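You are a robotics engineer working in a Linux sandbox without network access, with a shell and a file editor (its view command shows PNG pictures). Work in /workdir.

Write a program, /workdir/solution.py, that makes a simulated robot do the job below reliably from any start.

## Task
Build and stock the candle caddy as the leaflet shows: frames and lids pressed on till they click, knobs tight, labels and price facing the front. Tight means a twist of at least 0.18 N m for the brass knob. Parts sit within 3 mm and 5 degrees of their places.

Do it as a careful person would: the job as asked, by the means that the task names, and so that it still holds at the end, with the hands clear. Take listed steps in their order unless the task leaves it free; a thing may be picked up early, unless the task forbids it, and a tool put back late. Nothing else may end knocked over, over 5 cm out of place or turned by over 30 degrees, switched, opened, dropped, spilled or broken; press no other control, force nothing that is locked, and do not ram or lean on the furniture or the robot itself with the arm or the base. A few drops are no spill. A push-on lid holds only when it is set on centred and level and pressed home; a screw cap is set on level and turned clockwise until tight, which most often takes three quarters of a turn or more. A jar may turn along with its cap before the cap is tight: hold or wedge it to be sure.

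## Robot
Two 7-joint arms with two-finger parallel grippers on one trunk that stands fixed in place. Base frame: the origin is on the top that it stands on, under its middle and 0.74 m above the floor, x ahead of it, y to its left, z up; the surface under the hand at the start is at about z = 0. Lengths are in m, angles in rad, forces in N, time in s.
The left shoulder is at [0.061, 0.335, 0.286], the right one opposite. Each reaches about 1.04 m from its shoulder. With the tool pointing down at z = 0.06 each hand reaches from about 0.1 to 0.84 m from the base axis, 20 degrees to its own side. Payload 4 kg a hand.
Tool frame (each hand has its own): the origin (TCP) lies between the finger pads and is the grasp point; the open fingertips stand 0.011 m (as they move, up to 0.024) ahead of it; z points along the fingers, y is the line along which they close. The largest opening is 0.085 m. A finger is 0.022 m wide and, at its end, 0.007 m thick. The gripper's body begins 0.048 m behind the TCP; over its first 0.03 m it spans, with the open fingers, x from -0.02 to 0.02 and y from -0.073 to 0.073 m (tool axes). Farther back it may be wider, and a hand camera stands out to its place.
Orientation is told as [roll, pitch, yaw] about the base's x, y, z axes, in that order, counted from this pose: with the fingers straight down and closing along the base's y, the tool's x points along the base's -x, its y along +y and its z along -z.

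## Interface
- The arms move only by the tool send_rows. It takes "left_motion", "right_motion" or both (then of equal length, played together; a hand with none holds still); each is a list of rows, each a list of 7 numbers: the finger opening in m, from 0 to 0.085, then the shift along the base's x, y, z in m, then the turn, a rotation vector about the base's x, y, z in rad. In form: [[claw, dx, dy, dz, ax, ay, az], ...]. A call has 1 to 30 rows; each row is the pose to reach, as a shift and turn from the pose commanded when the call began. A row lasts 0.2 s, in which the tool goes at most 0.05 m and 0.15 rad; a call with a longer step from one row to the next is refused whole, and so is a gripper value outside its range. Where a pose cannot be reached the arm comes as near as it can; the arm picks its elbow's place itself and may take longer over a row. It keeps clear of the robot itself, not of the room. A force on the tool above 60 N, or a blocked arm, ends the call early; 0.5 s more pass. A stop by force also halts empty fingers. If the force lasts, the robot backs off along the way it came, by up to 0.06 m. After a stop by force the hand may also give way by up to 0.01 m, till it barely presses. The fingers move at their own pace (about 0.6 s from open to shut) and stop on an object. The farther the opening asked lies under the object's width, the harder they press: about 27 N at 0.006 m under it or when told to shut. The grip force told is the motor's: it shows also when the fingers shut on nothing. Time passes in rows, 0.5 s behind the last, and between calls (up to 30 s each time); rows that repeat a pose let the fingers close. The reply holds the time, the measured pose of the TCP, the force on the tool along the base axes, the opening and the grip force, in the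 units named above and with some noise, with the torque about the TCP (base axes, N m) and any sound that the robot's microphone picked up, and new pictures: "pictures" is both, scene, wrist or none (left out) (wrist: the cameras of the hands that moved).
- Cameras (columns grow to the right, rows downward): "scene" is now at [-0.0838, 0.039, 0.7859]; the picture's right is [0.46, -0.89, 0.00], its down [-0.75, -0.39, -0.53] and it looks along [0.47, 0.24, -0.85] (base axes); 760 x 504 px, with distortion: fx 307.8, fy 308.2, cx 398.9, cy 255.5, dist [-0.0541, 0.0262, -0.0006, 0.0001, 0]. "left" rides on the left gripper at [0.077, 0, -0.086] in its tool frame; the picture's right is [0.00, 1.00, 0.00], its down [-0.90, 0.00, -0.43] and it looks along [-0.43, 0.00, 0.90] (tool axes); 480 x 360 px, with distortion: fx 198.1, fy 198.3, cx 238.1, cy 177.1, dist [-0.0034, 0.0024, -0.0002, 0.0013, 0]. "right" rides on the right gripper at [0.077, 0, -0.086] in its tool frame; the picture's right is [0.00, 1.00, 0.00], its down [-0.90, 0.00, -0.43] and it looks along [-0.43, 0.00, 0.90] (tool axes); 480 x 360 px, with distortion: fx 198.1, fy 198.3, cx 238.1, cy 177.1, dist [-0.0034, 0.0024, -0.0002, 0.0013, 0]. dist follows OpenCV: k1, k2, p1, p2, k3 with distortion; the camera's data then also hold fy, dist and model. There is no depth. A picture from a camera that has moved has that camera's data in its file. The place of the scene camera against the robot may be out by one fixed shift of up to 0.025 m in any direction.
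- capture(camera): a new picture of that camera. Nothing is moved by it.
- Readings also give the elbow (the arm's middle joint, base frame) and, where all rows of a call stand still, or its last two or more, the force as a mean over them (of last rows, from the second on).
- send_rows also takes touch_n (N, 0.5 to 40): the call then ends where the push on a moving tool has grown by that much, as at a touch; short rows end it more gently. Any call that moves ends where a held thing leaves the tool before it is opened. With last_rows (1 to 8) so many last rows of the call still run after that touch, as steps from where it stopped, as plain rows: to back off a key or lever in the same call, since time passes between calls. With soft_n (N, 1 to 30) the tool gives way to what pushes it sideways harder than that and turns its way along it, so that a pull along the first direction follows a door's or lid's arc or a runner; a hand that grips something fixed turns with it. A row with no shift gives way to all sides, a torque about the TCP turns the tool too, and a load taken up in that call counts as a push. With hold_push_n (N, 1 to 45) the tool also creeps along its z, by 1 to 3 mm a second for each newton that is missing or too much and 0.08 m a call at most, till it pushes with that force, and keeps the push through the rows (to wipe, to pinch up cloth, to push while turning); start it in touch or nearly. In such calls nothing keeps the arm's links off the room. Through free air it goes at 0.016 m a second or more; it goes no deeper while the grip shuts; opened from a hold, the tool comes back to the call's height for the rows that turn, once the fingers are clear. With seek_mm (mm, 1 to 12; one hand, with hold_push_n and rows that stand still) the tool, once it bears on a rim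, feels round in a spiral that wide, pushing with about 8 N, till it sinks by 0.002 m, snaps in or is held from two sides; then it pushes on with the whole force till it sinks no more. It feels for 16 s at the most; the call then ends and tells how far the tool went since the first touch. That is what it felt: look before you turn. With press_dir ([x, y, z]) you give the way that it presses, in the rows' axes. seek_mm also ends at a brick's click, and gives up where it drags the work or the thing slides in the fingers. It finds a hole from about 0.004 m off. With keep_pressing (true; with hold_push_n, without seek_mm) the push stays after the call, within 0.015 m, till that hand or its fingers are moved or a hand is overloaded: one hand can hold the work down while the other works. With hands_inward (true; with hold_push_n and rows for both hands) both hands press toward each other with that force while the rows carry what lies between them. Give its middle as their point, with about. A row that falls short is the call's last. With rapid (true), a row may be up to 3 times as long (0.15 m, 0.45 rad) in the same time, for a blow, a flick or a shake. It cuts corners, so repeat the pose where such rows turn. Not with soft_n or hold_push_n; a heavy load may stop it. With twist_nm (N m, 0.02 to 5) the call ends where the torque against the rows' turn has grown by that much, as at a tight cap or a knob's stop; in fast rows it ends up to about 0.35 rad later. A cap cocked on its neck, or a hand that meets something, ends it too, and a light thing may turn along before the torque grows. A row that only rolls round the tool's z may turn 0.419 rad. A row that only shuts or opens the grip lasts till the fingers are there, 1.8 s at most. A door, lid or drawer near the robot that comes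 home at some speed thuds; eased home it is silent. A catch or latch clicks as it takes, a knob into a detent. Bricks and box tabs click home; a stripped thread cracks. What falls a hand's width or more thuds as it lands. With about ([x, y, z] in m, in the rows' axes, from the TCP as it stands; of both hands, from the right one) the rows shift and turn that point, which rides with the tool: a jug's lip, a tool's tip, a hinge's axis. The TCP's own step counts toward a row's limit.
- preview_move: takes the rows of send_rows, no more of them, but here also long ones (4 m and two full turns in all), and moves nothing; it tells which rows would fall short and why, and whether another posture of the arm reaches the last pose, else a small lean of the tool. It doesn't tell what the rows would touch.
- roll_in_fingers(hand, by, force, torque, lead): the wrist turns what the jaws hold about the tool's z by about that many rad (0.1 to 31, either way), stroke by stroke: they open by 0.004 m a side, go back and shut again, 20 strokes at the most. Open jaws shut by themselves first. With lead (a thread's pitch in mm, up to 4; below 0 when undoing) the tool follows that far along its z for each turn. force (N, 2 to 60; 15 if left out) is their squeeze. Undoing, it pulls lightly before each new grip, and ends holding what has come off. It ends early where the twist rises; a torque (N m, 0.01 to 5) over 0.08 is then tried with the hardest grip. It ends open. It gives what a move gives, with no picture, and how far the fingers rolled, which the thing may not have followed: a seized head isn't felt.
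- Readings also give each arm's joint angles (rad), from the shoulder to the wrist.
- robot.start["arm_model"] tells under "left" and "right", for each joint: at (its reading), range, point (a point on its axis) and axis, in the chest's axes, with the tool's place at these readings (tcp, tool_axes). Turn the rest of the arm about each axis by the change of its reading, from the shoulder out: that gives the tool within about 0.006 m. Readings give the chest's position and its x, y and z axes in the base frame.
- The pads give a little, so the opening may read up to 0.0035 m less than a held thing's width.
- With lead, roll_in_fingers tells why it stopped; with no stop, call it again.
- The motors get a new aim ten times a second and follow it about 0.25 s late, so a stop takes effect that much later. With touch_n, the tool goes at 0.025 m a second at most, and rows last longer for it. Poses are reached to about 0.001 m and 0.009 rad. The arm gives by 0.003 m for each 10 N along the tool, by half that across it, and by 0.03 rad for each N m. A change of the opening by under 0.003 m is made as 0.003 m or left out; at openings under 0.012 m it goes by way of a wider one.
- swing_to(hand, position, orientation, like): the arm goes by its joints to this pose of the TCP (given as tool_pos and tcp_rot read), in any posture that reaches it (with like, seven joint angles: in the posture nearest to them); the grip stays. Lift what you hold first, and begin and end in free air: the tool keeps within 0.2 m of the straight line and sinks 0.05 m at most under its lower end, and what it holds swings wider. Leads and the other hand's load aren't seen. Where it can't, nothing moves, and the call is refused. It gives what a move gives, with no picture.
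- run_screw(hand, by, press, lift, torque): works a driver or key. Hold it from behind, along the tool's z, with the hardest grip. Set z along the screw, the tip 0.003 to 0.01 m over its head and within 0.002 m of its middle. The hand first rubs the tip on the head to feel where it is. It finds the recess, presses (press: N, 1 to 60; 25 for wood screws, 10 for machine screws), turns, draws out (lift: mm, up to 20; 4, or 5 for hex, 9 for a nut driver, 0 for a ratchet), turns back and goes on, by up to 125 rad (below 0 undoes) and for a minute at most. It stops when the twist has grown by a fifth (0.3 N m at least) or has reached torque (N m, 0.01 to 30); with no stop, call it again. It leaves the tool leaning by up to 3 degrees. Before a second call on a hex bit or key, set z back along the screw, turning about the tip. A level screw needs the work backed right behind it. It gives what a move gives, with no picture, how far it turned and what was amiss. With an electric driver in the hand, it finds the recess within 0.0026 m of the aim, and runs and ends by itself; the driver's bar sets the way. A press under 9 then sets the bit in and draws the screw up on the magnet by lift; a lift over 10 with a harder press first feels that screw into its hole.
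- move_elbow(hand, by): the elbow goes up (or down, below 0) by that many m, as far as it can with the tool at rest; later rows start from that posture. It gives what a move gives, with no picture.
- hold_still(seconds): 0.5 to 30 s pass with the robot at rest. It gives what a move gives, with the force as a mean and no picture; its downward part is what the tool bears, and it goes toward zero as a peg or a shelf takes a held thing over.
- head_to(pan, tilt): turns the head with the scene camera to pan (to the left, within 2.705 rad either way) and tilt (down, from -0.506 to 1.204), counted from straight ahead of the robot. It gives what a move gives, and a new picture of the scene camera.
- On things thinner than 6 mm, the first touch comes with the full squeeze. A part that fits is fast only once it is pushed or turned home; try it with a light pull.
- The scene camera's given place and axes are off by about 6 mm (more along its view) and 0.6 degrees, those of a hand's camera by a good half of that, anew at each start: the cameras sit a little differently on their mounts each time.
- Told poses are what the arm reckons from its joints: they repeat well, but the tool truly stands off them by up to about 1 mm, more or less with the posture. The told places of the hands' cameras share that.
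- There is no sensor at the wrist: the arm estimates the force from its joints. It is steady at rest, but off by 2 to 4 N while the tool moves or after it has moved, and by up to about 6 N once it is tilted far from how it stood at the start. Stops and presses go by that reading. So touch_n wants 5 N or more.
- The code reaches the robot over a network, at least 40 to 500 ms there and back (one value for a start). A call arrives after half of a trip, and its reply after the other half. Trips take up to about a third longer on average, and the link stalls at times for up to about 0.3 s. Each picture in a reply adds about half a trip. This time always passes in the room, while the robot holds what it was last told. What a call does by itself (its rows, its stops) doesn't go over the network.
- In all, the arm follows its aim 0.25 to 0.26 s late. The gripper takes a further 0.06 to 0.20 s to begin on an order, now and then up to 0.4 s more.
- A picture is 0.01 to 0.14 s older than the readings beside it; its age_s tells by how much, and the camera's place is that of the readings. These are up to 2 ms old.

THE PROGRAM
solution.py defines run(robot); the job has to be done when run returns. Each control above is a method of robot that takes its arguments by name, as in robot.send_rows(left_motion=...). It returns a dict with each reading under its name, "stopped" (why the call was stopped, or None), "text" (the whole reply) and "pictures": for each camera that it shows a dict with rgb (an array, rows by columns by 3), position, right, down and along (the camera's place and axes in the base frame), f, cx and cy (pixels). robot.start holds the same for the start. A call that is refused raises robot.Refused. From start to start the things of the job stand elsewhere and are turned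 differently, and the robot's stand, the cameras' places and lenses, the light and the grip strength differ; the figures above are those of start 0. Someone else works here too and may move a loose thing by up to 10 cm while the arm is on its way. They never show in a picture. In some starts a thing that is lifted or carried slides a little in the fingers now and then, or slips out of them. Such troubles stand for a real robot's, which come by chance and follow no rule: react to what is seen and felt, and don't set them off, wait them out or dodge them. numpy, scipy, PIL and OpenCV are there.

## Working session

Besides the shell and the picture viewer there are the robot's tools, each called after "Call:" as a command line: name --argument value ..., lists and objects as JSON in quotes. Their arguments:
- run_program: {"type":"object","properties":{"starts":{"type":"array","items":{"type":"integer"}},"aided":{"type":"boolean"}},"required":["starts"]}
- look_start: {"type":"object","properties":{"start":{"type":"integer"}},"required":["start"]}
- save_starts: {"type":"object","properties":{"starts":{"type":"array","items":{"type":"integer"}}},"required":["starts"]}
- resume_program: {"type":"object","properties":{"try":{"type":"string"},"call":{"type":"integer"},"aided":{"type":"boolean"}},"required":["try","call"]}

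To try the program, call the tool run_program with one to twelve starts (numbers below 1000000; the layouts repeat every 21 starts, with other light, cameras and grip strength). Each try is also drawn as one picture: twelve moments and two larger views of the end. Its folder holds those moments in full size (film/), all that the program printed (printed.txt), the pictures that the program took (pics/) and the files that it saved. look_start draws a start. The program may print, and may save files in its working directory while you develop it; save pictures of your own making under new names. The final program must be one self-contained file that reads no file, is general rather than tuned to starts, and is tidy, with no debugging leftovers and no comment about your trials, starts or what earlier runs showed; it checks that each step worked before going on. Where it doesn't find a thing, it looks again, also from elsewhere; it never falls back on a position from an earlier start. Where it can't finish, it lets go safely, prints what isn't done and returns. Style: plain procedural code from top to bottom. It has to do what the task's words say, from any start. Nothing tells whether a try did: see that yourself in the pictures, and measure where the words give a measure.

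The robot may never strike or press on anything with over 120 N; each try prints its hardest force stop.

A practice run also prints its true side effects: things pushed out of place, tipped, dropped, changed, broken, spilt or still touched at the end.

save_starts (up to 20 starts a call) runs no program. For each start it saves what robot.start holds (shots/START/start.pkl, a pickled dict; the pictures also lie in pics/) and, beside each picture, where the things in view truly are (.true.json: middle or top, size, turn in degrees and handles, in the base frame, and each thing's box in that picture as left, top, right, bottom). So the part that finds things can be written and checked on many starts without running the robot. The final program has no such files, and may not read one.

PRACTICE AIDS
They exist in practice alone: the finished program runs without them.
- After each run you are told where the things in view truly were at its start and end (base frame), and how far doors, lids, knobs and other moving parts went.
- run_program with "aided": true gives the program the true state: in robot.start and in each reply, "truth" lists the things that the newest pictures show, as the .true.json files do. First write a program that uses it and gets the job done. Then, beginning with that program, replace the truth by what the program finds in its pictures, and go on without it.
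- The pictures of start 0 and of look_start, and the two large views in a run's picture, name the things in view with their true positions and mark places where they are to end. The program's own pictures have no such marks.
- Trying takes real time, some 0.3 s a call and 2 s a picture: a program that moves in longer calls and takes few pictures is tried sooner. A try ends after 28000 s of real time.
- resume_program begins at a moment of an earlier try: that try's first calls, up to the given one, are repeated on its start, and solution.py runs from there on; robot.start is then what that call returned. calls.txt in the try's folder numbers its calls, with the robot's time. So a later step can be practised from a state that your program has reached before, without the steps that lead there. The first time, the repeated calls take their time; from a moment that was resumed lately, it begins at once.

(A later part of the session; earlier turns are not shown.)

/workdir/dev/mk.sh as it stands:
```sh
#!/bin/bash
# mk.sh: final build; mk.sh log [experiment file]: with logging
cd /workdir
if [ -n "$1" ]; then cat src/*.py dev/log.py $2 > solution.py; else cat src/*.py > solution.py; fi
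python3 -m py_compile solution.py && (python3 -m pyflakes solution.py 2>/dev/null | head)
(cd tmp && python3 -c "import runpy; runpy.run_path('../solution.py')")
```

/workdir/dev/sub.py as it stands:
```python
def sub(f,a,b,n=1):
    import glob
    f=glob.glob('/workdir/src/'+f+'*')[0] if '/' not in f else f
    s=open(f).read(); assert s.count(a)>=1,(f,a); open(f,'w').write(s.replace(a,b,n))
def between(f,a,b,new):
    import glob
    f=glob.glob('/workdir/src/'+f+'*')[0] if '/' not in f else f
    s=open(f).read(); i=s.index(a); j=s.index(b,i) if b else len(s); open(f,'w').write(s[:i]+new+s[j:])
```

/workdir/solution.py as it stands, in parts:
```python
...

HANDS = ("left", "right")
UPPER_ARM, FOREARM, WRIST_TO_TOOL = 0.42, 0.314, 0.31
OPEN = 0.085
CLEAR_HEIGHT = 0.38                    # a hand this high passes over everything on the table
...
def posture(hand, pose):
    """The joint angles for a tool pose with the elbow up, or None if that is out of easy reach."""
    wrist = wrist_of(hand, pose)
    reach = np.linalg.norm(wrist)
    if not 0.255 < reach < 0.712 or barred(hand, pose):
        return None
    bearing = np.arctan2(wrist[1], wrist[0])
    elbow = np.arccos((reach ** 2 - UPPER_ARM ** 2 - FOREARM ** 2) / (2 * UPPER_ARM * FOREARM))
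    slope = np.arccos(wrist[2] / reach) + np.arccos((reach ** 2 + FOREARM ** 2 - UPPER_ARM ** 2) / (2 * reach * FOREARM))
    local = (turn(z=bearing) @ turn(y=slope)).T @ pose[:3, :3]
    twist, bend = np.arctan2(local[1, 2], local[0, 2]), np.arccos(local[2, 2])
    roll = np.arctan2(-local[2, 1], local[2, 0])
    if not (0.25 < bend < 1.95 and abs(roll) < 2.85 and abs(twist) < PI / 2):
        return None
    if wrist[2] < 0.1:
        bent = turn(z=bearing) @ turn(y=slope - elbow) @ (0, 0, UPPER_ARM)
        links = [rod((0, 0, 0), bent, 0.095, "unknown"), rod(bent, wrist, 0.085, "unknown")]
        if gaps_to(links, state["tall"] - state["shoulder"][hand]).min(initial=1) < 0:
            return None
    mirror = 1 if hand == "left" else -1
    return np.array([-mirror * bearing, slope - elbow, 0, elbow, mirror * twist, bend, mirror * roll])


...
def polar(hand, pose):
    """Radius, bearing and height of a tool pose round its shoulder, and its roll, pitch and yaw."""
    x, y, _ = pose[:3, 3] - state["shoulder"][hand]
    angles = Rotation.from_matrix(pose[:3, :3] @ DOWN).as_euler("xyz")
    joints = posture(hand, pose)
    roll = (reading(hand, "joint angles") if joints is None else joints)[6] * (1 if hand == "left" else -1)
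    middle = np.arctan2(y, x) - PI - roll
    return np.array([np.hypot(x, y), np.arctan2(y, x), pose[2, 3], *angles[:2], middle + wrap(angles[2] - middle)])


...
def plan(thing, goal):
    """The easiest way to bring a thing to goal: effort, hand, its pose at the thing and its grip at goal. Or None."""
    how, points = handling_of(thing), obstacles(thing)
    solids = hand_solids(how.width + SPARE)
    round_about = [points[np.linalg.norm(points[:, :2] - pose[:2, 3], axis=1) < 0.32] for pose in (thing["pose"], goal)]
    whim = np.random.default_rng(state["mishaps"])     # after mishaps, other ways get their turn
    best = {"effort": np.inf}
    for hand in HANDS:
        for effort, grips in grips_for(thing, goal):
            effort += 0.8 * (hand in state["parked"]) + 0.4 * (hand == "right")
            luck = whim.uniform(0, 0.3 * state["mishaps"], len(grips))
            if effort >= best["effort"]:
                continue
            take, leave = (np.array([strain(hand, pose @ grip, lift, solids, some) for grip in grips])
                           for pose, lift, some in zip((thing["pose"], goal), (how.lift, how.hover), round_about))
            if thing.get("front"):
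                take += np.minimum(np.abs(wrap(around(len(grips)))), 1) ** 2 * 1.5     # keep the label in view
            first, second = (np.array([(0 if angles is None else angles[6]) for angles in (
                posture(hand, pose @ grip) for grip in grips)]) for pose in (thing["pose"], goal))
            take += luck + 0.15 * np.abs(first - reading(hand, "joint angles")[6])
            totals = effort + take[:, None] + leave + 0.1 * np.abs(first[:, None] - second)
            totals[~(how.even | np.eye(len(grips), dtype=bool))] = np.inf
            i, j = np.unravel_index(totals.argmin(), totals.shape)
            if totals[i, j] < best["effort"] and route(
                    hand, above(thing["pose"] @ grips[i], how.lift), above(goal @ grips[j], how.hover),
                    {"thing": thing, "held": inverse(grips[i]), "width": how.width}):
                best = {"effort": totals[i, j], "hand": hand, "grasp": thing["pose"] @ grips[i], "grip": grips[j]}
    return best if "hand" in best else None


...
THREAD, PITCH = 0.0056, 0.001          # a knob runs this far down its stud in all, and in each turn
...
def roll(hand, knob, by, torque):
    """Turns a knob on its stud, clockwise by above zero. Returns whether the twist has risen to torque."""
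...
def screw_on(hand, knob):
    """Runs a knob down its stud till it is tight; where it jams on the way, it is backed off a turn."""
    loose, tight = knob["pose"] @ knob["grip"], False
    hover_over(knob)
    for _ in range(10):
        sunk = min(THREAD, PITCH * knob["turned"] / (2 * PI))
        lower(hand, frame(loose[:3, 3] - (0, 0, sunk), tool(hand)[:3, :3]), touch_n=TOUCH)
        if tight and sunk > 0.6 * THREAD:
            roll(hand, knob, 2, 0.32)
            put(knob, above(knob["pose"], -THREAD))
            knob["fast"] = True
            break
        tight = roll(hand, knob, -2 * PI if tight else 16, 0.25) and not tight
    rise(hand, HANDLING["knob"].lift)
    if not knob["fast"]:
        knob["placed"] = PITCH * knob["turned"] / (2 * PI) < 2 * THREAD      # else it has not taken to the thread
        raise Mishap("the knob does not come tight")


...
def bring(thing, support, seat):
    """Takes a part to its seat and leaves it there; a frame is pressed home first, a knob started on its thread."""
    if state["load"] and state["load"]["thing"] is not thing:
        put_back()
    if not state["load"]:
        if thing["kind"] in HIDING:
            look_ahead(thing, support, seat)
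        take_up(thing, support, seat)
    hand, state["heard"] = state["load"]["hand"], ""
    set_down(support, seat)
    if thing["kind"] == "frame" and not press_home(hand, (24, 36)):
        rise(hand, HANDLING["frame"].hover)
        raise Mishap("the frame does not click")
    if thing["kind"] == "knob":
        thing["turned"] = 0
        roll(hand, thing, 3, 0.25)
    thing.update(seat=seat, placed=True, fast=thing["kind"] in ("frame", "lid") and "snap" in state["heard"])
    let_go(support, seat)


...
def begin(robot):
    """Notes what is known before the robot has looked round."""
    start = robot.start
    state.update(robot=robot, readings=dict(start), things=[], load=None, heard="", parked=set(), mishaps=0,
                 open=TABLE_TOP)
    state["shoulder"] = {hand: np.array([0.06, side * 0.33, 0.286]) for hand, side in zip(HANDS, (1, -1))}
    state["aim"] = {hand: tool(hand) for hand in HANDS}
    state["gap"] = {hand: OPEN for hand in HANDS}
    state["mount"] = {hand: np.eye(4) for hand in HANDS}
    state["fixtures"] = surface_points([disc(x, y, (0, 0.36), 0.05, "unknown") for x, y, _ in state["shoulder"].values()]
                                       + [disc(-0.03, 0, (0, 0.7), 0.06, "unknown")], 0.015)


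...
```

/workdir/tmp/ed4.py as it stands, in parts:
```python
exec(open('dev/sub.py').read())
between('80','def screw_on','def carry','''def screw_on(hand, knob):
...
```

```bash
cd /workdir && cat src/40_fit.py src/45_pose.py; cat dev/log.py | head -120
```

```text
# ---------------------------------------------------------------- fitting shapes to pictures

CORNERS = np.array([(x, y, z) for x in (-1, 1) for y in (-1, 1) for z in (-1, 1)], float)
SWELL = -0.1                           # pixels by which dark things seem larger


def project(view, points, camera=None):
    """Pixels of base-frame points."""
    q = apply(inverse(view["camera"] if camera is None else camera), points)
    depth = np.maximum(q[..., 2], 1e-3)
    x, y = np.clip(q[..., 0] / depth, -2, 2), np.clip(q[..., 1] / depth, -2, 2)
    k1, k2, p1, p2, k3 = view["dist"]
    r2 = x * x + y * y
    gain = 1 + r2 * (k1 + r2 * (k2 + r2 * k3))
    lens = view["lens"]
    return np.stack([lens[0, 0] * (x * gain + 2 * p1 * x * y + p2 * (r2 + 2 * x * x)) + lens[0, 2],
                     lens[1, 1] * (y * gain + p1 * (r2 + 2 * y * y) + 2 * p2 * x * y) + lens[1, 2]], -1)


def rays_of(view, pixels):
    flat = cv2.undistortPoints(pixels.reshape(-1, 1, 2).astype(float), view["lens"], view["dist"])[:, 0]
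    return unit(np.column_stack([flat, np.ones(len(flat))]) @ view["camera"][:3, :3].T)


def in_picture(view, pixels, margin):
    rows, columns = view["rgb"].shape[:2]
    return np.all((pixels > margin) & (pixels < np.array([columns, rows]) - 1 - margin), -1)


def sample(picture, pixels):
    """The picture's values at a 2-d array of pixels."""
    pixels = pixels.astype(np.float32)
    return cv2.remap(picture, pixels[..., 0], pixels[..., 1], cv2.INTER_CUBIC, borderMode=cv2.BORDER_REPLICATE)


def round_span(origin, rays, radius):
    a = rays[:, 0] ** 2 + rays[:, 1] ** 2
    b = rays[:, :2] @ origin[:2]
    square = b * b - a * (origin[:2] @ origin[:2] - radius ** 2)
    root = np.sqrt(np.where(square > 0, square, np.nan))
    return (-b - root) / a, (-b + root) / a


def cast(view, scene, pixels):
    """Paint and distance of the first solid behind each pixel. A scene is a list of (solids, pose)."""
    flat = pixels.reshape(-1, 2)
    rays, eye = rays_of(view, flat), view["camera"][:3, 3]
    paint, depth = np.zeros(len(flat), int), np.full(len(flat), np.inf)
    for solids, pose in scene:
        poses = pose @ np.array([solid["pose"] for solid in solids])
        halves = np.array([solid["half"] for solid in solids])
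        outlines = project(view, np.einsum("sij,skj->ski", poses[:, :3, :3], halves[:, None] * CORNERS)
                           + poses[:, None, :3, 3])
        for solid, place, low, high in zip(solids, poses, outlines.min(1) - 4, outlines.max(1) + 4):
            some = np.flatnonzero((flat[:, 0] > low[0]) & (flat[:, 0] < high[0])
                                  & (flat[:, 1] > low[1]) & (flat[:, 1] < high[1]))
            if len(some) == 0:
                continue
            origin, local = (eye - place[:3, 3]) @ place[:3, :3], rays[some] @ place[:3, :3] + 1e-12
            a, b = (-solid["half"] - origin) / local, (solid["half"] - origin) / local
            enter, leave = np.minimum(a, b).max(1), np.maximum(a, b).min(1)
            if solid["round"]:
                a, b = round_span(origin, local, solid["half"][0])
                enter, leave = np.maximum(enter, a), np.minimum(leave, b)
            if "arc" in solid:
                in_front = -(origin[1] + a * local[:, 1]) > solid["half"][0] * np.cos(solid["arc"])
                enter = np.where((enter == a) & in_front, enter, np.inf)
            if solid["bore"]:
                a, b = round_span(origin, local, solid["bore"])
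                enter = np.where((enter > a) & (enter < b), b, enter)
            hit = (enter < leave) & (enter > 0) & (enter < depth[some])
            paint[some[hit]], depth[some[hit]] = solid["paint"], enter[hit]
    return paint.reshape(pixels.shape[:-1]), depth.reshape(pixels.shape[:-1])


def edges_of(solid, eye, focal):
    """Points on a solid's edges (in shares of its half sizes), their directions, and a wire's half width."""
    half, points, directions = solid["half"], [], []
    pixel = np.linalg.norm(eye) / focal
    spacing = 2.5 * pixel

    def line(through, axis):
        count = int(max(1, 2 * half[axis] / spacing))
        along = np.tile(np.array(through, float), (count, 1))
        along[:, axis] = (np.arange(count) + 0.5) * 2 / count - 1
        points.append(along)
        directions.append(np.tile(np.eye(3)[axis], (count, 1)))

    if "arc" in solid:
        angles = np.linspace(-0.9, 0.9, int(2 * solid["arc"] * half[0] / spacing) + 2) * solid["arc"]
        x, y = np.sin(angles), -np.cos(angles)
        for side in SIDES:
            points.append(np.column_stack([x, y, np.full(len(x), side)]))
            directions.append(np.column_stack([-y, x, np.zeros(len(x))]))
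            line((side * np.sin(solid["arc"]), -np.cos(solid["arc"]), 0), 2)
    elif solid["round"]:
        for radius in (r for r in (half[0], solid["bore"]) if r > 2 * pixel):
            angles = np.linspace(0, 2 * PI, int(max(10, 2 * PI * radius / spacing)), endpoint=False)
            x, y = np.cos(angles), np.sin(angles)
            for end in (-1, 1):
                points.append(np.column_stack([x * radius / half[0], y * radius / half[0], np.full(len(x), end)]))
                directions.append(np.column_stack([-y, x, np.zeros(len(x))]))
        for side in (-1, 1):
            angle = np.arctan2(eye[1], eye[0]) + side * np.arccos(min(1, half[0] / np.hypot(*eye[:2])))
            line((np.cos(angle), np.sin(angle), 0), 2)
    else:
        for axis in range(3):
            for corner in CORNERS[CORNERS[:, axis] > 0]:
                line(corner, axis)
    steps = sum(map(len, points))
    if solid["round"] and half[0] < min(2.5 * pixel, half[2]):
        line((0, 0, 0), 2)
    points = np.vstack(points)
    return points, np.vstack(directions), np.where(np.arange(len(points)) < steps, 0.0, half[0])


def expected_edges(view, solids, pose, others):
    """The places where a part should show a clear step of colour, or a thin wire, in a view."""
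    eye, focal = view["camera"][:3, 3], view["lens"][0, 0]
    parts = []
    for index, solid in enumerate(solids):
        shares, directions, wire = edges_of(solid, apply(inverse(pose @ solid["pose"]), eye), focal)
        parts.append((apply(solid["pose"], shares * solid["half"]), directions @ solid["pose"][:3, :3].T, wire,
                      shares, np.full(len(wire), index)))
    points, directions, wire, shares, owner = (np.concatenate(column) for column in zip(*parts))
    world = apply(pose, points)
    pixels = project(view, world)
    along = project(view, apply(pose, points + 1e-4 * directions)) - pixels
    away = np.linalg.norm(world - eye, axis=1)
    scene = [(solids, pose)] + others
    keep = np.flatnonzero(in_picture(view, pixels, 5) & (np.linalg.norm(along, axis=1) * away > 2e-5 * focal))
    if len(keep):
        keep = keep[cast(view, scene, pixels[keep])[1] > away[keep] - 0.0005 - 4 * wire[keep]]
    if len(keep) == 0:
        return None
    normal = unit(along[keep])[:, ::-1] * (1, -1)
    width = np.linalg.norm(project(view, world[keep] + wire[keep, None] * unit(
        np.cross(directions[keep] @ pose[:3, :3].T, world[keep] - eye))) - pixels[keep], axis=1)
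    steps = np.array([-3.0, -2.0, -1.0, -0.1, 0.1, 1.0, 2.0, 3.0])
    offsets = steps + np.sign(steps) * 1.15 * width[:, None]
    paint = cast(view, scene, pixels[keep, None] + offsets[..., None] * normal[:, None])[0]
    own = np.array([solid["paint"] for solid in solids])[owner[keep]]
    before, after = paint[:, 0], np.where(width > 0, own, paint[:, -1])
    contrast = COLOURS[after] - COLOURS[before]
    clean = (paint[:, :4] == paint[:, :1]).all(1) & (paint[:, 4:] == paint[:, -1:]).all(1)
    clean &= np.where(width > 0, paint[:, 0] == paint[:, -1], True) & (paint != PAINT_INDEX["unknown"]).all(1)
    light = np.minimum(COLOURS[before].sum(1), COLOURS[after].sum(1)) > 1.3
    contrast -= light[:, None] * contrast.mean(1, keepdims=True)       # shade is as dark as these: go by hue
    clean &= np.linalg.norm(contrast, axis=1) > np.where(light, 0.15, 0.3)
    if not clean.any():
        return None
    keep = keep[clean]
    return {"points": points[keep], "pixels": pixels[keep], "normal": normal[clean], "width": width[clean],
            "contrast": contrast[clean], "shares": shares[keep], "owner": owner[keep]}


def find_edges(view, edges, reach):
    """Searches across each expected edge; adds where the picture has it and whether it was there."""
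    offsets = np.arange(-reach - 4, reach + 4.1, 0.5)
    normal = edges["normal"]
    across = edges["pixels"][:, None] + offsets[None, :, None] * normal[:, None]
    along = (normal[:, ::-1] * (1, -1))[:, None]
    colours = sum(sample(view["rgb"], across + side * along) for side in (-0.8, 0, 0.8)) / 3
    profile = np.einsum("nkc,nc->nk", colours, edges["contrast"]) / (edges["contrast"] ** 2).sum(1)[:, None]
    step = 7 * gaussian_filter1d(profile, 1.6, axis=1, order=1, mode="nearest")
    ridge = -22 * gaussian_filter1d(profile, 2.6, axis=1, order=2, mode="nearest")
    response = np.where(edges["width"][:, None] > 0, ridge, step)
    peaks = (response >= np.roll(response, 1, 1)) & (response > np.roll(response, -1, 1)) & (np.abs(offsets) <= reach)
    merit = np.where(peaks, np.minimum(response, 0.7) * (1 - 0.5 * (offsets / reach) ** 2), 0)
    best, rows = np.clip(merit.argmax(1), 1, len(offsets) - 2), np.arange(len(normal))
    left, middle, right = (response[rows, best + k] for k in (-1, 0, 1))
    found = (merit.max(1) > 0) & (middle > 0.18)
    offset = offsets[best] + 0.25 * (left - right) / np.minimum(left - 2 * middle + right, -1e-6)
    offset = np.where(found, offset, 0)
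    return dict(edges, found=found, target=edges["pixels"] + offset[:, None] * normal,
                swell=np.where(edges["width"] > 0, 0, np.sign(edges["contrast"].sum(1).round(3))))


def misses(view, edges, pose, swell, camera=None):
    """Pixels by which the found edges lie off the part's; dark things seem larger by swell."""
    pixels = project(view, apply(pose, edges["points"]), camera)
    return ((edges["target"] - pixels) * edges["normal"]).sum(1) - swell * edges["swell"]



FIXED = 1e-5                           # the spread of what is known


def nudge(change):
    return frame(change[:3], turn(*change[3:]))


def solve(residuals, change, spread, scale, worth=60):
    """Robust least squares for a small change, whose parts are expected within their spread.

    Neighbouring edges err alike, so all residuals together count as worth independent ones."""
    for _ in range(4):
        misfit = residuals(change)
        slopes = np.column_stack([(residuals(change + step) - misfit) / 1e-5 for step in 1e-5 * np.eye(len(change))])
        weights = min(1, worth / len(misfit)) / (scale ** 2 + misfit ** 2) / (1 + (misfit / (3 * scale)) ** 2)
        change = change - np.linalg.solve((slopes.T * weights) @ slopes + np.diag(spread ** -2.0),
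                                          (slopes.T * weights) @ misfit + change / spread ** 2)
    return change


def fast_in(thing, other):
    return thing["support"] is other and thing.get("fast", False)


def surroundings(view, thing):
    """What may hide a thing in a view, or lie behind it."""
    near = [other for other in state["things"] if other is not thing and not fast_in(other, thing) and (
        in_picture(view, project(view, apply(other["pose"], SURFACES[other["kind"]][::20])), -20).any())]
    return [(hand_solids(view["gap"]), view["tool"])] + [(SHAPES[other["kind"]], other["pose"]) for other in near]


def solids_of(thing):
    """A thing's shape as far as it is known, with its label and with the parts that are fast in it."""
    solids, colour = SHAPES[thing["kind"]], thing["kind"].split()[0]
    if family(thing["kind"]) == "candle" and is_tipped(thing["pose"]):
        solids = solids[:2] + [disc(0, 0, (0, 0.0476), 0.0235, colour)]
    elif family(thing["kind"]) == "candle" and thing.get("front"):
        solids = solids + label(colour)
    return solids + [dict(solid, pose=inverse(thing["pose"]) @ other["pose"] @ solid["pose"])
                     for other in state["things"] if fast_in(other, thing) for solid in SHAPES[other["kind"]]]


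def fit(views, thing, spread, pivot, change):
    """Moves a thing's pose onto the edges in views, by about spread along and round the pivot's axes.

    Begins at a guessed change. Returns the pose, the share of the expected edges that are there, and their number."""
    rest, solids = inverse(pivot) @ thing["pose"], solids_of(thing)
    spread, scenes = np.array(spread), [surroundings(view, thing) for view in views]
    if is_round(thing["kind"]) and abs(thing["pose"][2, 2]) > 0.95:
        spread[5] = FIXED
    for reach in (5, 3, 2):
        expected = [expected_edges(view, solids, pivot @ nudge(change) @ rest, scene) for view, scene in zip(views, scenes)]
        edges = [(view, find_edges(view, some, reach)) for view, some in zip(views, expected) if some]
        found = np.concatenate([np.zeros(0, bool)] + [some["found"] for _, some in edges])
        if found.sum() < 8:
            return thing["pose"], 0.0, 0

        def misfits(c):
            return np.concatenate([misses(view, some, pivot @ nudge(c) @ rest, SWELL) for view, some in edges])[found]

        change = solve(misfits, change, spread, reach / 6)
    count = (np.abs(misfits(change)) < 0.8).sum()
    return pivot @ nudge(change) @ rest, count / len(found), count


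def take_view(hand):
    """A picture from a hand's camera at rest, with the table's colour as white."""
    call("hold_still", seconds=0.5)
    picture = call("capture", camera=hand)["pictures"][hand]
    u, _, v = np.linalg.svd(np.column_stack([picture[axis] for axis in ("right", "down", "along")]))
    told = frame(picture["position"], u @ v)
    view = {"rgb": np.array(picture["rgb"], np.float32), "told": told, "camera": told @ state["mount"][hand],
            "tool": tool(hand), "gap": float(reading(hand, "finger_gap")), "dist": np.array(picture["dist"], float),
            "lens": np.array([[picture["f"], 0, picture["cx"]], [0, picture["fy"], picture["cy"]], [0, 0, 1]], float)}
    return whiten(view)


def whiten(view):
    rows, columns = view["rgb"].shape[:2]
    pixels = np.stack(np.meshgrid(np.arange(0, columns, 6), np.arange(0, rows, 6)), -1).reshape(-1, 2)
    rays, eye = rays_of(view, pixels), view["camera"][:3, 3]
    x, y, _ = (eye - rays * eye[2] / np.minimum(rays[:, 2:], -1e-3)).T
    table = (x > 0.05) & (x < 0.6) & (y > -0.3) & (y < 0.78)
    colours = view["rgb"][pixels[:, 1], pixels[:, 0]][table | (table.mean() < 0.15)]
    brightness = colours.sum(1)
    return dict(view, rgb=view["rgb"] / np.median(colours[brightness >= np.percentile(brightness, 78)], axis=0))


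# ---- development logging
import time as _time, pickle as _pickle, traceback as _tb, os as _os, sys as _sys
np.set_printoptions(precision=4,suppress=True,linewidth=200)
_log=open('log.txt','w'); _G=globals(); _S={'calls':0,'truth':[],'last':{},'t0':_time.time(),'depth':0}
_NAMES={'caddy base':'base','upper tier':'tier','wooden handle bar':'bar','small brown candle':'brown candle','small green candle':'green candle','chalk price sign':'sign','end frame':'frame','brass knob':'knob','small candle lid':'lid'}
def _L(*a): print(*a,file=_log,flush=True)
def _pp(P): return f"{(1000*P[:3,3]).round(1)} {np.degrees(Rotation.from_matrix(P[:3,:3]).as_euler('xyz')).round(1)}"
def _wrapf(name):
    def deco(f):
        inner=_G[name]; _G[name]=lambda *a,**k: f(inner,*a,**k)
    return deco
_minit=Mishap.__init__
def _mi(self,*a):
    _minit(self,*a); _L('!!! MISHAP',a,'call',_S['calls'],' < '.join(f.name for f in _tb.extract_stack()[::-1] if f.name[0] not in '_<')[:120])
Mishap.__init__=_mi
@_wrapf('call')
def _call(inner,control,**k):
    _S['calls']+=1; r=inner(control,**k)
    if 'truth' in r and r.get('pictures'): _S['truth']=r['truth']['things'] if isinstance(r['truth'],dict) else r['truth']
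    if control=='roll_in_fingers' and 'fingers rolled' not in r:
        _L('!!! KEYS',list(r)); r['fingers rolled']=float(r['text'].split('fingers rolled:')[1].split()[0])
    if control in('capture','hold_still') and not r.get('heard'): return r
    h=k.get('hand') or ('right' if 'right_motion' in k else 'left'); rows=k.get(h+'_motion',[]); s=state['readings']
    opts={a:b for a,b in k.items() if a not in(h+'_motion','hand','position','orientation','like','press_dir')}
    _L(f"  #{_S['calls']} t{s['t']:.0f} {h[0]} {control if control!='send_rows' else len(rows)} {opts or ''} p{(1000*tool(h)[:3,3]).round(1)} F{np.round(s[h+'_wrist_force'],0)} gap{1000*s[h+'_finger_gap']:.1f} sw{1000*(np.array(s[h+'_elbow'])-state['shoulder'][h])@unit(np.cross(apply(tool(h),(0,0,-0.31))-state['shoulder'][h],(0,0,1))):.0f} q7 {s[h+'_joint angles'][6]:.2f} J{s[h+'_joint angles'][0]:.1f},{s[h+'_joint angles'][2]:.1f}",
       *( ['STOP',r['stopped'].split('): ')[-1][:45]] if r.get('stopped') else []),*(['HEARD',r['heard']] if r.get('heard') else []))
    odd=[l for l in r['text'].split('\n') if l.split(':')[0] not in _S['known'] and 'mean force' not in l and 'joints allow' not in l and 'stopped' not in l and l.strip()]
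    if odd: _L('     TEXT',str(odd)[:400])
    return r
def _true(thing,pose):
    c=apply(pose,{'base':(0,-0.007,0)}.get(thing['kind'],(0,0,0)))
    T=[t for t in _S['truth'] if _NAMES.get(t['name'])==thing['kind']]
    if not T: return ''
    t=min(T,key=lambda t:np.hypot(t['centre'][0]-c[0],t['centre'][1]-c[1])+abs(t['foot_top_z'][0]-c[2]))
    dy=np.degrees(wrap(yaw_of(pose)-np.radians(t['yaw'])))
    if thing['kind'] in('frame','tier','bar'): dy=(dy+90)%180-90
    if thing['kind'] in('lid','knob'): dy=0
    return f"ERR {1000*(c[0]-t['centre'][0]):.1f} {1000*(c[1]-t['centre'][1]):.1f} {1000*(c[2]-t['foot_top_z'][0]):.1f} yaw {dy:.1f} tilt {t['tilt']}"
@_wrapf('take_view')
def _tv(inner,hand):
    v=inner(hand); v['call']=_S['calls']; v['hand']=hand
    _S.setdefault('views',[]).append(dict(call=v['call'],hand=hand,tool=v['tool'],gap=v['gap'],camera=v['camera'],truth=_S['truth'],things=[(t['kind'],t['pose']) for t in state['things']],load=state['load'] and [t is state['load']['thing'] for t in state['things']].index(True)))
    return v
@_wrapf('fit')
def _fit(inner,*a,**k):
    r=inner(*a,**k); _S.setdefault('fits',[]).append(r); return r
@_wrapf('home_in')
def _hi(inner,view,thing,spread,pivot=None):
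    _S['fits']=[]; P=inner(view,thing,spread,pivot); F=_S['fits']; Q=thing['pose']; b=max(F,key=lambda r:r[1]*min(r[2],30)-100*distance(r[0],Q))
    A=(Q if pivot is None else pivot)[:3,:3].T
    _S.setdefault('hi',[]).append(dict(call=view.get('call'),index=[t is thing for t in state['things']].index(True),start=Q,spread=spread,pivot=pivot,result=P,things=[(t['kind'],t['pose']) for t in state['things']],full=_pickle.loads(_pickle.dumps(state['things']))))
    _L(f"    fit@{view.get('call')} {thing['kind']} {'HELD ' if spread is IN_FINGERS else ''}{'NONE ' if P is None else ''}q{b[1]:.2f} n{b[2]} x{len(F)} moved {(1000*A@(b[0][:3,3]-Q[:3,3])).round(1)} {(1000*A@turn_between(Q,b[0])).round(0)} at {(1000*b[0][:3,3]).round(1)}",_true(thing,b[0]))
    return P
for _n in('read_label','read_price'):
    @_wrapf(_n)
    def _rl(inner,views,thing):
        Q=thing['pose']; r=inner(views,thing); _L(f"    front@{views[-1].get('call')} {r} turned {np.degrees(turn_between(Q,thing['pose'])[2]):.1f} off camera {np.degrees(wrap(heading_of(views[-1]['tool'])-yaw_of(thing['pose'])+PI/2)):.0f}",_true(thing,thing['pose'])); return r
@_wrapf('plan')
def _plan(inner,thing,goal):
    t=_time.time(); r=inner(thing,goal)
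    _L(f"    plan {thing['kind']} {thing['pose'][:2,3].round(3)}",r and f"{r['hand']} e{r['effort']:.2f} head {np.degrees(heading_of(inverse(thing['pose'])@r['grasp'])):.0f} lean {np.arccos(min(1,-r['grip'][2,2])):.1f}",f'{_time.time()-t:.1f}s'); return r
@_wrapf('calibrate')
def _cal(inner,hand,base):
    inner(hand,base); _L('  mount',hand,_pp(state['mount'][hand]),'base',_pp(base['pose']),_true(base,base['pose']))
@_wrapf('survey')
def _sv(inner):
    inner()
    for t in state['things']: _L('   ',t['kind'],_pp(t['pose']))
@_wrapf('persist')
def _per(inner,action,*a):
    if action is _G['install']:
        _L(f"== install {a[0]['kind']} call {_S['calls']} t{state['readings']['t']:.0f} real {_time.time()-_S['t0']:.0f} cpu {_time.process_time():.0f}")
    def act(*b):
        try: return action(*b)
        except Mishap: raise
        except Exception: _L('!!! CRASH',_tb.format_exc()[-1500:]); raise
    return inner(act,*a)
@_wrapf('recover')
def _rec(inner):
    try: return inner()
    except Mishap: raise
    except Exception: _L('!!! CRASH',_tb.format_exc()[-1500:]); raise
@_wrapf('examine')
def _ex(inner,hand,thing,guesses):
    _S['fits']=[]; _L(' - examine',thing['kind'],len(guesses),_pp(guesses[0])); t=_time.time(); P=inner(hand,thing,guesses)
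    _S.setdefault('hi',[]).append(dict(call=_S['calls'],index=[t is thing for t in state['things']].index(True),guesses=guesses,result=P,full=_pickle.loads(_pickle.dumps(state['things']))))
    best={}
    for r in _S['fits']:
        k=(round(lean_of(r[0])/PI*2),round(r[0][2,1]) if thing['kind']=='sign' else 0)
        if k not in best or r[1]**2*r[2]**.5>best[k][1]**2*best[k][2]**.5: best[k]=r
    _L(f"    examined@{_S['calls']}",' | '.join(f"{k} q{r[1]:.2f} n{r[2]}" for k,r in best.items()),'->',None if P is None else _pp(P),f'{_time.time()-t:.0f}s')
    if P is not None:
        m=middle_of(thing['kind'],P); T=[t for t in _S['truth'] if _NAMES.get(t['name'])==thing['kind']]
        if T: t=min(T,key=lambda t:np.linalg.norm(m[:3,3]-t['centre'])); _L('    TRUE middle err',(1000*(m[:3,3]-t['centre'])).round(1),'tilt',t['tilt'],'yaw',t['yaw'])
    return P
@_wrapf('look_ahead')
def _la(inner,thing,support,seat):
    _S['fits']=[]; Q=support['pose']; inner(thing,support,seat)
    if thing['kind']=='knob' and _S['fits']: r=_S['fits'][-1]; _L(f"    stud@{_S['calls']} q{r[1]:.2f} n{r[2]} moved {(1000*(r[0]-Q)[:3,3]).round(1)}",_true(support,r[0]))
for _n in('stand_up','face_front','fetch','set_down','let_go','search','stopover','put_back','press_lid','screw_on','inspect','look_ahead','find_front','withdraw'):
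    def _mk(n):
        @_wrapf(n)
        def _w(inner,*a):
            _L(' -',n); return inner(*a)
    _mk(_n)
@_wrapf('easiest')
def _ea(inner,kind,goal,used):
    used=list(used); _os.makedirs('states',exist_ok=True)
    _pickle.dump(({k:v for k,v in state.items() if k not in('robot','readings')},used),open(f"states/{_S['calls']}.pkl",'wb'))
    return inner(kind,goal,used)
@_wrapf('run')
def _run(inner,robot):
    _S['known']=set(robot.start)|{'taken','heard'}
    try: (_G.get('_experiment') or inner)(robot)
    finally:
        _pickle.dump((_S.get('views'),_S.get('hi')),open('views.pkl','wb'))
        _L(f"END calls {_S['calls']} t{state['readings']['t']:.0f} real {_time.time()-_S['t0']:.0f} cpu {_time.process_time():.0f}")
```

```bash
cd /workdir && grep -n "roll_in\|screw_on\|MISHAP\|install" runs/034_start27/log.txt | cut -c1-260 | head -40; echo; grep -n "roll_in" runs/031_start2[2-8]/log.txt | cut -c1-250 | head -60
```

```text
1:== install knob call 643 t1411 real 1 cpu 0
29:  #671 t1481 l roll_in_fingers {'by': 3, 'force': 20, 'lead': np.float64(1.0), 'torque': 0.25} p[240.9 333.8 283.2] F[ 2.  0. -2.] gap38.4 sw-282 q7 3.07 J1.7,0.8
35: - screw_on
40:  #679 t1568 l roll_in_fingers {'by': 16, 'force': 20, 'lead': np.float64(1.0), 'torque': 0.25} p[240.5 334.1 279.7] F[ 1.  1. -2.] gap38.4 sw-159 q7 1.93 J1.0,0.7
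47:  #685 t1647 l roll_in_fingers {'by': 16, 'force': 20, 'lead': np.float64(1.0), 'torque': 0.25} p[240.7 334.  276.5] F[ 1.  1. -2.] gap38.4 sw-150 q7 1.92 J1.0,0.6
54:  #691 t1679 l roll_in_fingers {'by': 16, 'force': 20, 'lead': np.float64(1.0), 'torque': 0.25} p[240.6 334.  277.2] F[ 1.  2. -1.] gap39.1 sw-72 q7 1.23 J0.5,0.4 STOP the twist at the wrist rose to the torque ask
61:  #697 t1703 l roll_in_fingers {'by': 2, 'force': 20, 'lead': np.float64(1.0), 'torque': 0.32} p[241.1 334.2 277.8] F[1. 2. 1.] gap39.1 sw3 q7 -0.62 J-0.1,-0.0 STOP the twist at the wrist rose to the torque ask

runs/031_start22/log.txt:617:  #481 t970 l roll_in_fingers {'by': 3, 'force': 20, 'lead': np.float64(1.0), 'torque': 0.25} p[353.3 359.5 283.4] F[-1.  2.  0.] gap38.3 sw-5 q7 1.04 J-0.1,0.0
runs/031_start22/log.txt:625:  #486 t1023 l roll_in_fingers {'by': 16, 'force': 20, 'lead': np.float64(1.0), 'torque': 0.25} p[354.2 357.8 280.9] F[ 2.  3. -0.] gap25.5 sw-5 q7 1.04 J-0.1,0.0 STOP it has come off its thread and is still held HEARD po
runs/031_start22/log.txt:629:  #489 t1086 l roll_in_fingers {'by': 16, 'force': 20, 'lead': np.float64(1.0), 'torque': 0.25} p[354.  359.  279.1] F[-1.  1.  1.] gap38.0 sw-6 q7 2.62 J-0.1,0.0
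runs/031_start22/log.txt:633:  #492 t1155 l roll_in_fingers {'by': 16, 'force': 20, 'lead': np.float64(1.0), 'torque': 0.25} p[354.  358.9 276.4] F[ 1.  2. -1.] gap38.0 sw-6 q7 0.70 J-0.1,0.0 STOP the twist at the wrist rose to the torque ask
runs/031_start22/log.txt:637:  #495 t1170 l roll_in_fingers {'by': 2, 'force': 20, 'lead': np.float64(1.0), 'torque': 0.32} p[353.1 360.  277.5] F[ 1.  1. -2.] gap38.0 sw-6 q7 0.77 J-0.1,0.0 STOP the twist at the wrist rose to the torque ask
runs/031_start22/log.txt:668:  #525 t1248 l roll_in_fingers {'by': 3, 'force': 20, 'lead': np.float64(1.0), 'torque': 0.25} p[271.5  80.2 283.2] F[-1.  2.  2.] gap38.9 sw-166 q7 2.10 J-0.2,-1.5
runs/031_start22/log.txt:676:  #530 t1317 l roll_in_fingers {'by': 16, 'force': 20, 'lead': np.float64(1.0), 'torque': 0.25} p[271.2  80.2 281.4] F[ 0.  1. -1.] gap38.3 sw-269 q7 3.06 J-0.1,-1.9
runs/031_start22/log.txt:680:  #533 t1391 l roll_in_fingers {'by': 16, 'force': 20, 'lead': np.float64(1.0), 'torque': 0.25} p[271.7  81.5 278.7] F[ 1.  1. -0.] gap38.3 sw-273 q7 3.06 J-0.1,-1.9
runs/031_start22/log.txt:684:  #536 t1434 l roll_in_fingers {'by': 16, 'force': 20, 'lead': np.float64(1.0), 'torque': 0.25} p[270.9  80.8 278. ] F[1. 2. 1.] gap38.0 sw-162 q7 1.87 J-0.2,-1.5 STOP the twist at the wrist rose to the torque ask
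runs/031_start22/log.txt:688:  #539 t1449 l roll_in_fingers {'by': 2, 'force': 20, 'lead': np.float64(1.0), 'torque': 0.32} p[271.7  80.7 278.3] F[ 0. -1.  0.] gap38.0 sw-177 q7 1.99 J-0.2,-1.6 STOP the twist at the wrist rose to the torque ask
runs/031_start23/log.txt:751:  #599 t1095 l roll_in_fingers {'by': 3, 'force': 20, 'lead': np.float64(1.0), 'torque': 0.25} p[360.5  65.2 283.1] F[ 1.  2. -1.] gap39.1 sw-88 q7 2.40 J0.1,-0.8
runs/031_start23/log.txt:759:  #604 t1162 l roll_in_fingers {'by': 16, 'force': 20, 'lead': np.float64(1.0), 'torque': 0.25} p[360.4  65.4 279.4] F[ 0. -0.  0.] gap39.1 sw-195 q7 3.06 J-0.1,-1.4
runs/031_start23/log.txt:763:  #607 t1237 l roll_in_fingers {'by': 16, 'force': 20, 'lead': np.float64(1.0), 'torque': 0.25} p[360.4  64.2 277.1] F[ 1.  1. -1.] gap39.1 sw-197 q7 3.06 J-0.1,-1.4
runs/031_start23/log.txt:767:  #610 t1279 l roll_in_fingers {'by': 16, 'force': 20, 'lead': np.float64(1.0), 'torque': 0.25} p[360.2  65.1 277.1] F[-0.  0. -1.] gap39.1 sw-124 q7 2.19 J-0.0,-1.1 STOP the twist at the wrist rose to the torque ask
runs/031_start23/log.txt:771:  #613 t1293 l roll_in_fingers {'by': 2, 'force': 20, 'lead': np.float64(1.0), 'torque': 0.32} p[361.4  65.  278.1] F[-0.  1. -1.] gap37.9 sw-130 q7 2.29 J-0.0,-1.1 STOP the twist at the wrist rose to the torque ask
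runs/031_start23/log.txt:805:  #645 t1358 l roll_in_fingers {'by': 3, 'force': 20, 'lead': np.float64(1.0), 'torque': 0.25} p[363.4 354.8 283.4] F[2. 0. 0.] gap39.1 sw-9 q7 2.29 J-0.3,-0.2
runs/031_start23/log.txt:813:  #650 t1437 l roll_in_fingers {'by': 16, 'force': 20, 'lead': np.float64(1.0), 'torque': 0.25} p[362.8 354.5 279.5] F[ 0. -0. -0.] gap38.9 sw-7 q7 2.59 J-0.2,-0.1
runs/031_start23/log.txt:817:  #653 t1511 l roll_in_fingers {'by': 16, 'force': 20, 'lead': np.float64(1.0), 'torque': 0.25} p[363.4 355.3 278.1] F[-0.  0.  0.] gap38.9 sw-6 q7 2.60 J-0.1,-0.1
runs/031_start23/log.txt:821:  #656 t1549 l roll_in_fingers {'by': 16, 'force': 20, 'lead': np.float64(1.0), 'torque': 0.25} p[363.5 355.2 277.6] F[1. 0. 0.] gap39.1 sw-5 q7 -0.02 J-0.1,0.0 STOP the twist at the wrist rose to the torque ask
runs/031_start23/log.txt:825:  #659 t1568 l roll_in_fingers {'by': 2, 'force': 20, 'lead': np.float64(1.0), 'torque': 0.32} p[363.6 355.7 277.4] F[-0.  0. -0.] gap38.4 sw-6 q7 2.00 J-0.1,-0.0
runs/031_start26/log.txt:581:  #451 t760 l roll_in_fingers {'by': 3, 'force': 20, 'lead': np.float64(1.0), 'torque': 0.25} p[408.2  73.1 284.1] F[2. 2. 1.] gap39.1 sw-134 q7 2.41 J-0.0,-1.1
runs/031_start26/log.txt:589:  #456 t826 l roll_in_fingers {'by': 16, 'force': 20, 'lead': np.float64(1.0), 'torque': 0.25} p[409.   73.2 282.5] F[0. 0. 2.] gap38.4 sw-199 q7 3.06 J-0.1,-1.4
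runs/031_start26/log.txt:593:  #459 t900 l roll_in_fingers {'by': 16, 'force': 20, 'lead': np.float64(1.0), 'torque': 0.25} p[407.9  73.6 279.4] F[-1.  1.  1.] gap38.0 sw-202 q7 3.06 J-0.1,-1.4
runs/031_start26/log.txt:597:  #462 t942 l roll_in_fingers {'by': 16, 'force': 20, 'lead': np.float64(1.0), 'torque': 0.25} p[407.8  72.8 278.7] F[0. 5. 1.] gap38.0 sw-129 q7 1.99 J-0.0,-1.0 STOP the twist at the wrist rose to the torque ask
runs/031_start26/log.txt:601:  #465 t959 l roll_in_fingers {'by': 2, 'force': 20, 'lead': np.float64(1.0), 'torque': 0.32} p[408.   73.3 278.7] F[0. 2. 0.] gap38.4 sw-176 q7 2.87 J-0.1,-1.3 STOP the twist at the wrist rose to the torque ask
runs/031_start27/log.txt:846:  #624 t1199 l roll_in_fingers {'by': 3, 'force': 20, 'lead': np.float64(1.0), 'torque': 0.25} p[249.7  43.8 283.8] F[ 2.  0. -2.] gap38.4 sw-98 q7 1.71 J0.0,-1.2
runs/031_start27/log.txt:854:  #629 t1268 l roll_in_fingers {'by': 16, 'force': 20, 'lead': np.float64(1.0), 'torque': 0.25} p[249.1  43.9 281.1] F[ 2. -0. -1.] gap38.1 sw-241 q7 3.06 J-0.0,-1.7
runs/031_start27/log.txt:858:  #632 t1342 l roll_in_fingers {'by': 16, 'force': 20, 'lead': np.float64(1.0), 'torque': 0.25} p[249.2  44.1 278.5] F[ 0.  2. -1.] gap38.1 sw-240 q7 3.06 J0.0,-1.7
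runs/031_start27/log.txt:862:  #635 t1381 l roll_in_fingers {'by': 16, 'force': 20, 'lead': np.float64(1.0), 'torque': 0.25} p[249.1  44.2 277.4] F[ 1.  1. -2.] gap25.8 sw-82 q7 1.23 J0.1,-1.0 STOP it has come off its thread and is still held HEARD p
runs/031_start27/log.txt:866:  #638 t1396 l roll_in_fingers {'by': 16, 'force': 20, 'lead': np.float64(1.0), 'torque': 0.25} p[248.9  44.1 278.2] F[ 1. -0. -1.] gap39.1 sw-96 q7 1.59 J0.1,-1.1 STOP the twist at the wrist rose to the torque ask
runs/031_start27/log.txt:870:  #641 t1408 l roll_in_fingers {'by': 2, 'force': 20, 'lead': np.float64(1.0), 'torque': 0.32} p[248.8  43.2 278.6] F[-0.  1. -3.] gap38.1 sw-237 q7 3.06 J-0.0,-1.7
runs/031_start28/log.txt:599:  #468 t902 l roll_in_fingers {'by': 3, 'force': 20, 'lead': np.float64(1.0), 'torque': 0.25} p[374.1  93.9 283.2] F[-1. -1. -2.] gap25.7 sw-215 q7 3.08 J-0.2,-1.6 STOP it has come off its thread and is still held HEARD p
runs/031_start28/log.txt:607:  #473 t982 l roll_in_fingers {'by': 16, 'force': 20, 'lead': np.float64(1.0), 'torque': 0.25} p[373.2  92.7 279.9] F[ 0.  0. -1.] gap38.0 sw-219 q7 3.06 J-0.2,-1.6
runs/031_start28/log.txt:611:  #476 t1057 l roll_in_fingers {'by': 16, 'force': 20, 'lead': np.float64(1.0), 'torque': 0.25} p[372.9  93.7 279. ] F[ 2.  1. -1.] gap38.0 sw-221 q7 3.06 J-0.2,-1.6
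runs/031_start28/log.txt:615:  #479 t1095 l roll_in_fingers {'by': 16, 'force': 20, 'lead': np.float64(1.0), 'torque': 0.25} p[373.5  93.9 277.2] F[-1.  0.  1.] gap38.0 sw-81 q7 0.76 J0.1,-0.8 STOP the twist at the wrist rose to the torque ask
runs/031_start28/log.txt:619:  #482 t1109 l roll_in_fingers {'by': 2, 'force': 20, 'lead': np.float64(1.0), 'torque': 0.32} p[373.9  94.3 277.6] F[-0. -1. -1.] gap38.0 sw-83 q7 0.83 J0.1,-0.8 STOP the twist at the wrist rose to the torque ask
runs/031_start28/log.txt:650:  #512 t1168 l roll_in_fingers {'by': 3, 'force': 20, 'lead': np.float64(1.0), 'torque': 0.25} p[354.5 384.5 283.9] F[ 0. -0.  2.] gap38.0 sw-7 q7 0.78 J-0.6,-0.4
runs/031_start28/log.txt:658:  #517 t1206 l roll_in_fingers {'by': 16, 'force': 20, 'lead': np.float64(1.0), 'torque': 0.25} p[354.2 383.3 282.2] F[2. 2. 0.] gap25.7 sw-6 q7 -0.43 J-0.4,-0.2 STOP it has come off its thread and is still held HEARD pop
runs/031_start28/log.txt:662:  #520 t1271 l roll_in_fingers {'by': 16, 'force': 20, 'lead': np.float64(1.0), 'torque': 0.25} p[354.2 383.3 278. ] F[1. 1. 2.] gap38.0 sw-5 q7 2.73 J-0.2,0.0
runs/031_start28/log.txt:666:  #523 t1352 l roll_in_fingers {'by': 16, 'force': 20, 'lead': np.float64(1.0), 'torque': 0.25} p[355.7 383.1 277.3] F[-0. -0.  0.] gap38.0 sw-5 q7 0.42 J-0.1,0.1 STOP the twist at the wrist rose to the torque ask
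runs/031_start28/log.txt:670:  #526 t1367 l roll_in_fingers {'by': 2, 'force': 20, 'lead': np.float64(1.0), 'torque': 0.32} p[354.1 383.6 278.4] F[ 0. -1. -1.] gap38.0 sw-5 q7 0.48 J-0.1,0.1 STOP the twist at the wrist rose to the torque ask
```

```bash
cd /workdir && cp -r src bak/src_2355 && cat > tmp/e.py <<'EOF'
exec(open('dev/sub.py').read())
sub('80','''            roll(hand, knob, 2, 0.32)
            knob["fast"] = True
''','''            stiff = knob["fast"] = roll(hand, knob, 2, 0.32) or sunk == THREAD
''')
sub('30','''HANDS = ("left", "right")
''','''HANDS = ("left", "right")
MIRROR = {"left": 1, "right": -1}
''')
sub('30','''    mirror = 1 if hand == "left" else -1
    return np.array([-mirror * bearing, slope - elbow, 0, elbow, mirror * twist, bend, mirror * roll])''',
'''    return np.array([-MIRROR[hand] * bearing, slope - elbow, 0, elbow, MIRROR[hand] * twist, bend, MIRROR[hand] * roll])''')
sub('30','''[6] * (1 if hand == "left" else -1)''','''[6] * MIRROR[hand]''')
sub('60','''            totals = effort + take''','''            if thing["kind"] == "knob":
                leave += 0.5 * np.maximum(0, MIRROR[hand] * second + 0.5)      # keep room for the wrist to roll
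            totals = effort + take''')
sub('90','''{hand: np.array([0.06, side * 0.33, 0.286]) for hand, side in zip(HANDS, (1, -1))}''','''{hand: np.array([0.06, MIRROR[hand] * 0.33, 0.286]) for hand in HANDS}''')
EOF
python3 tmp/e.py; ls src; dev/mk.sh log; grep -n "MIRROR" solution.py | cut -c1-150
```

```text
10_head.py
20_solids.py
22_parts.py
30_arms.py
40_fit.py
45_pose.py
50_find.py
55_look.py
60_plan.py
70_handle.py
80_steps.py
90_run.py
257:MIRROR = {"left": 1, "right": -1}
340:    return np.array([-MIRROR[hand] * bearing, slope - elbow, 0, elbow, MIRROR[hand] * twist, bend, MIRROR[hand] * roll])
435:    roll = (reading(hand, "joint angles") if joints is None else joints)[6] * MIRROR[hand]
1301:                leave += 0.5 * np.maximum(0, MIRROR[hand] * second + 0.5)      # keep room for the wrist to roll
1741:    state["shoulder"] = {hand: np.array([0.06, MIRROR[hand] * 0.33, 0.286]) for hand in HANDS}
```

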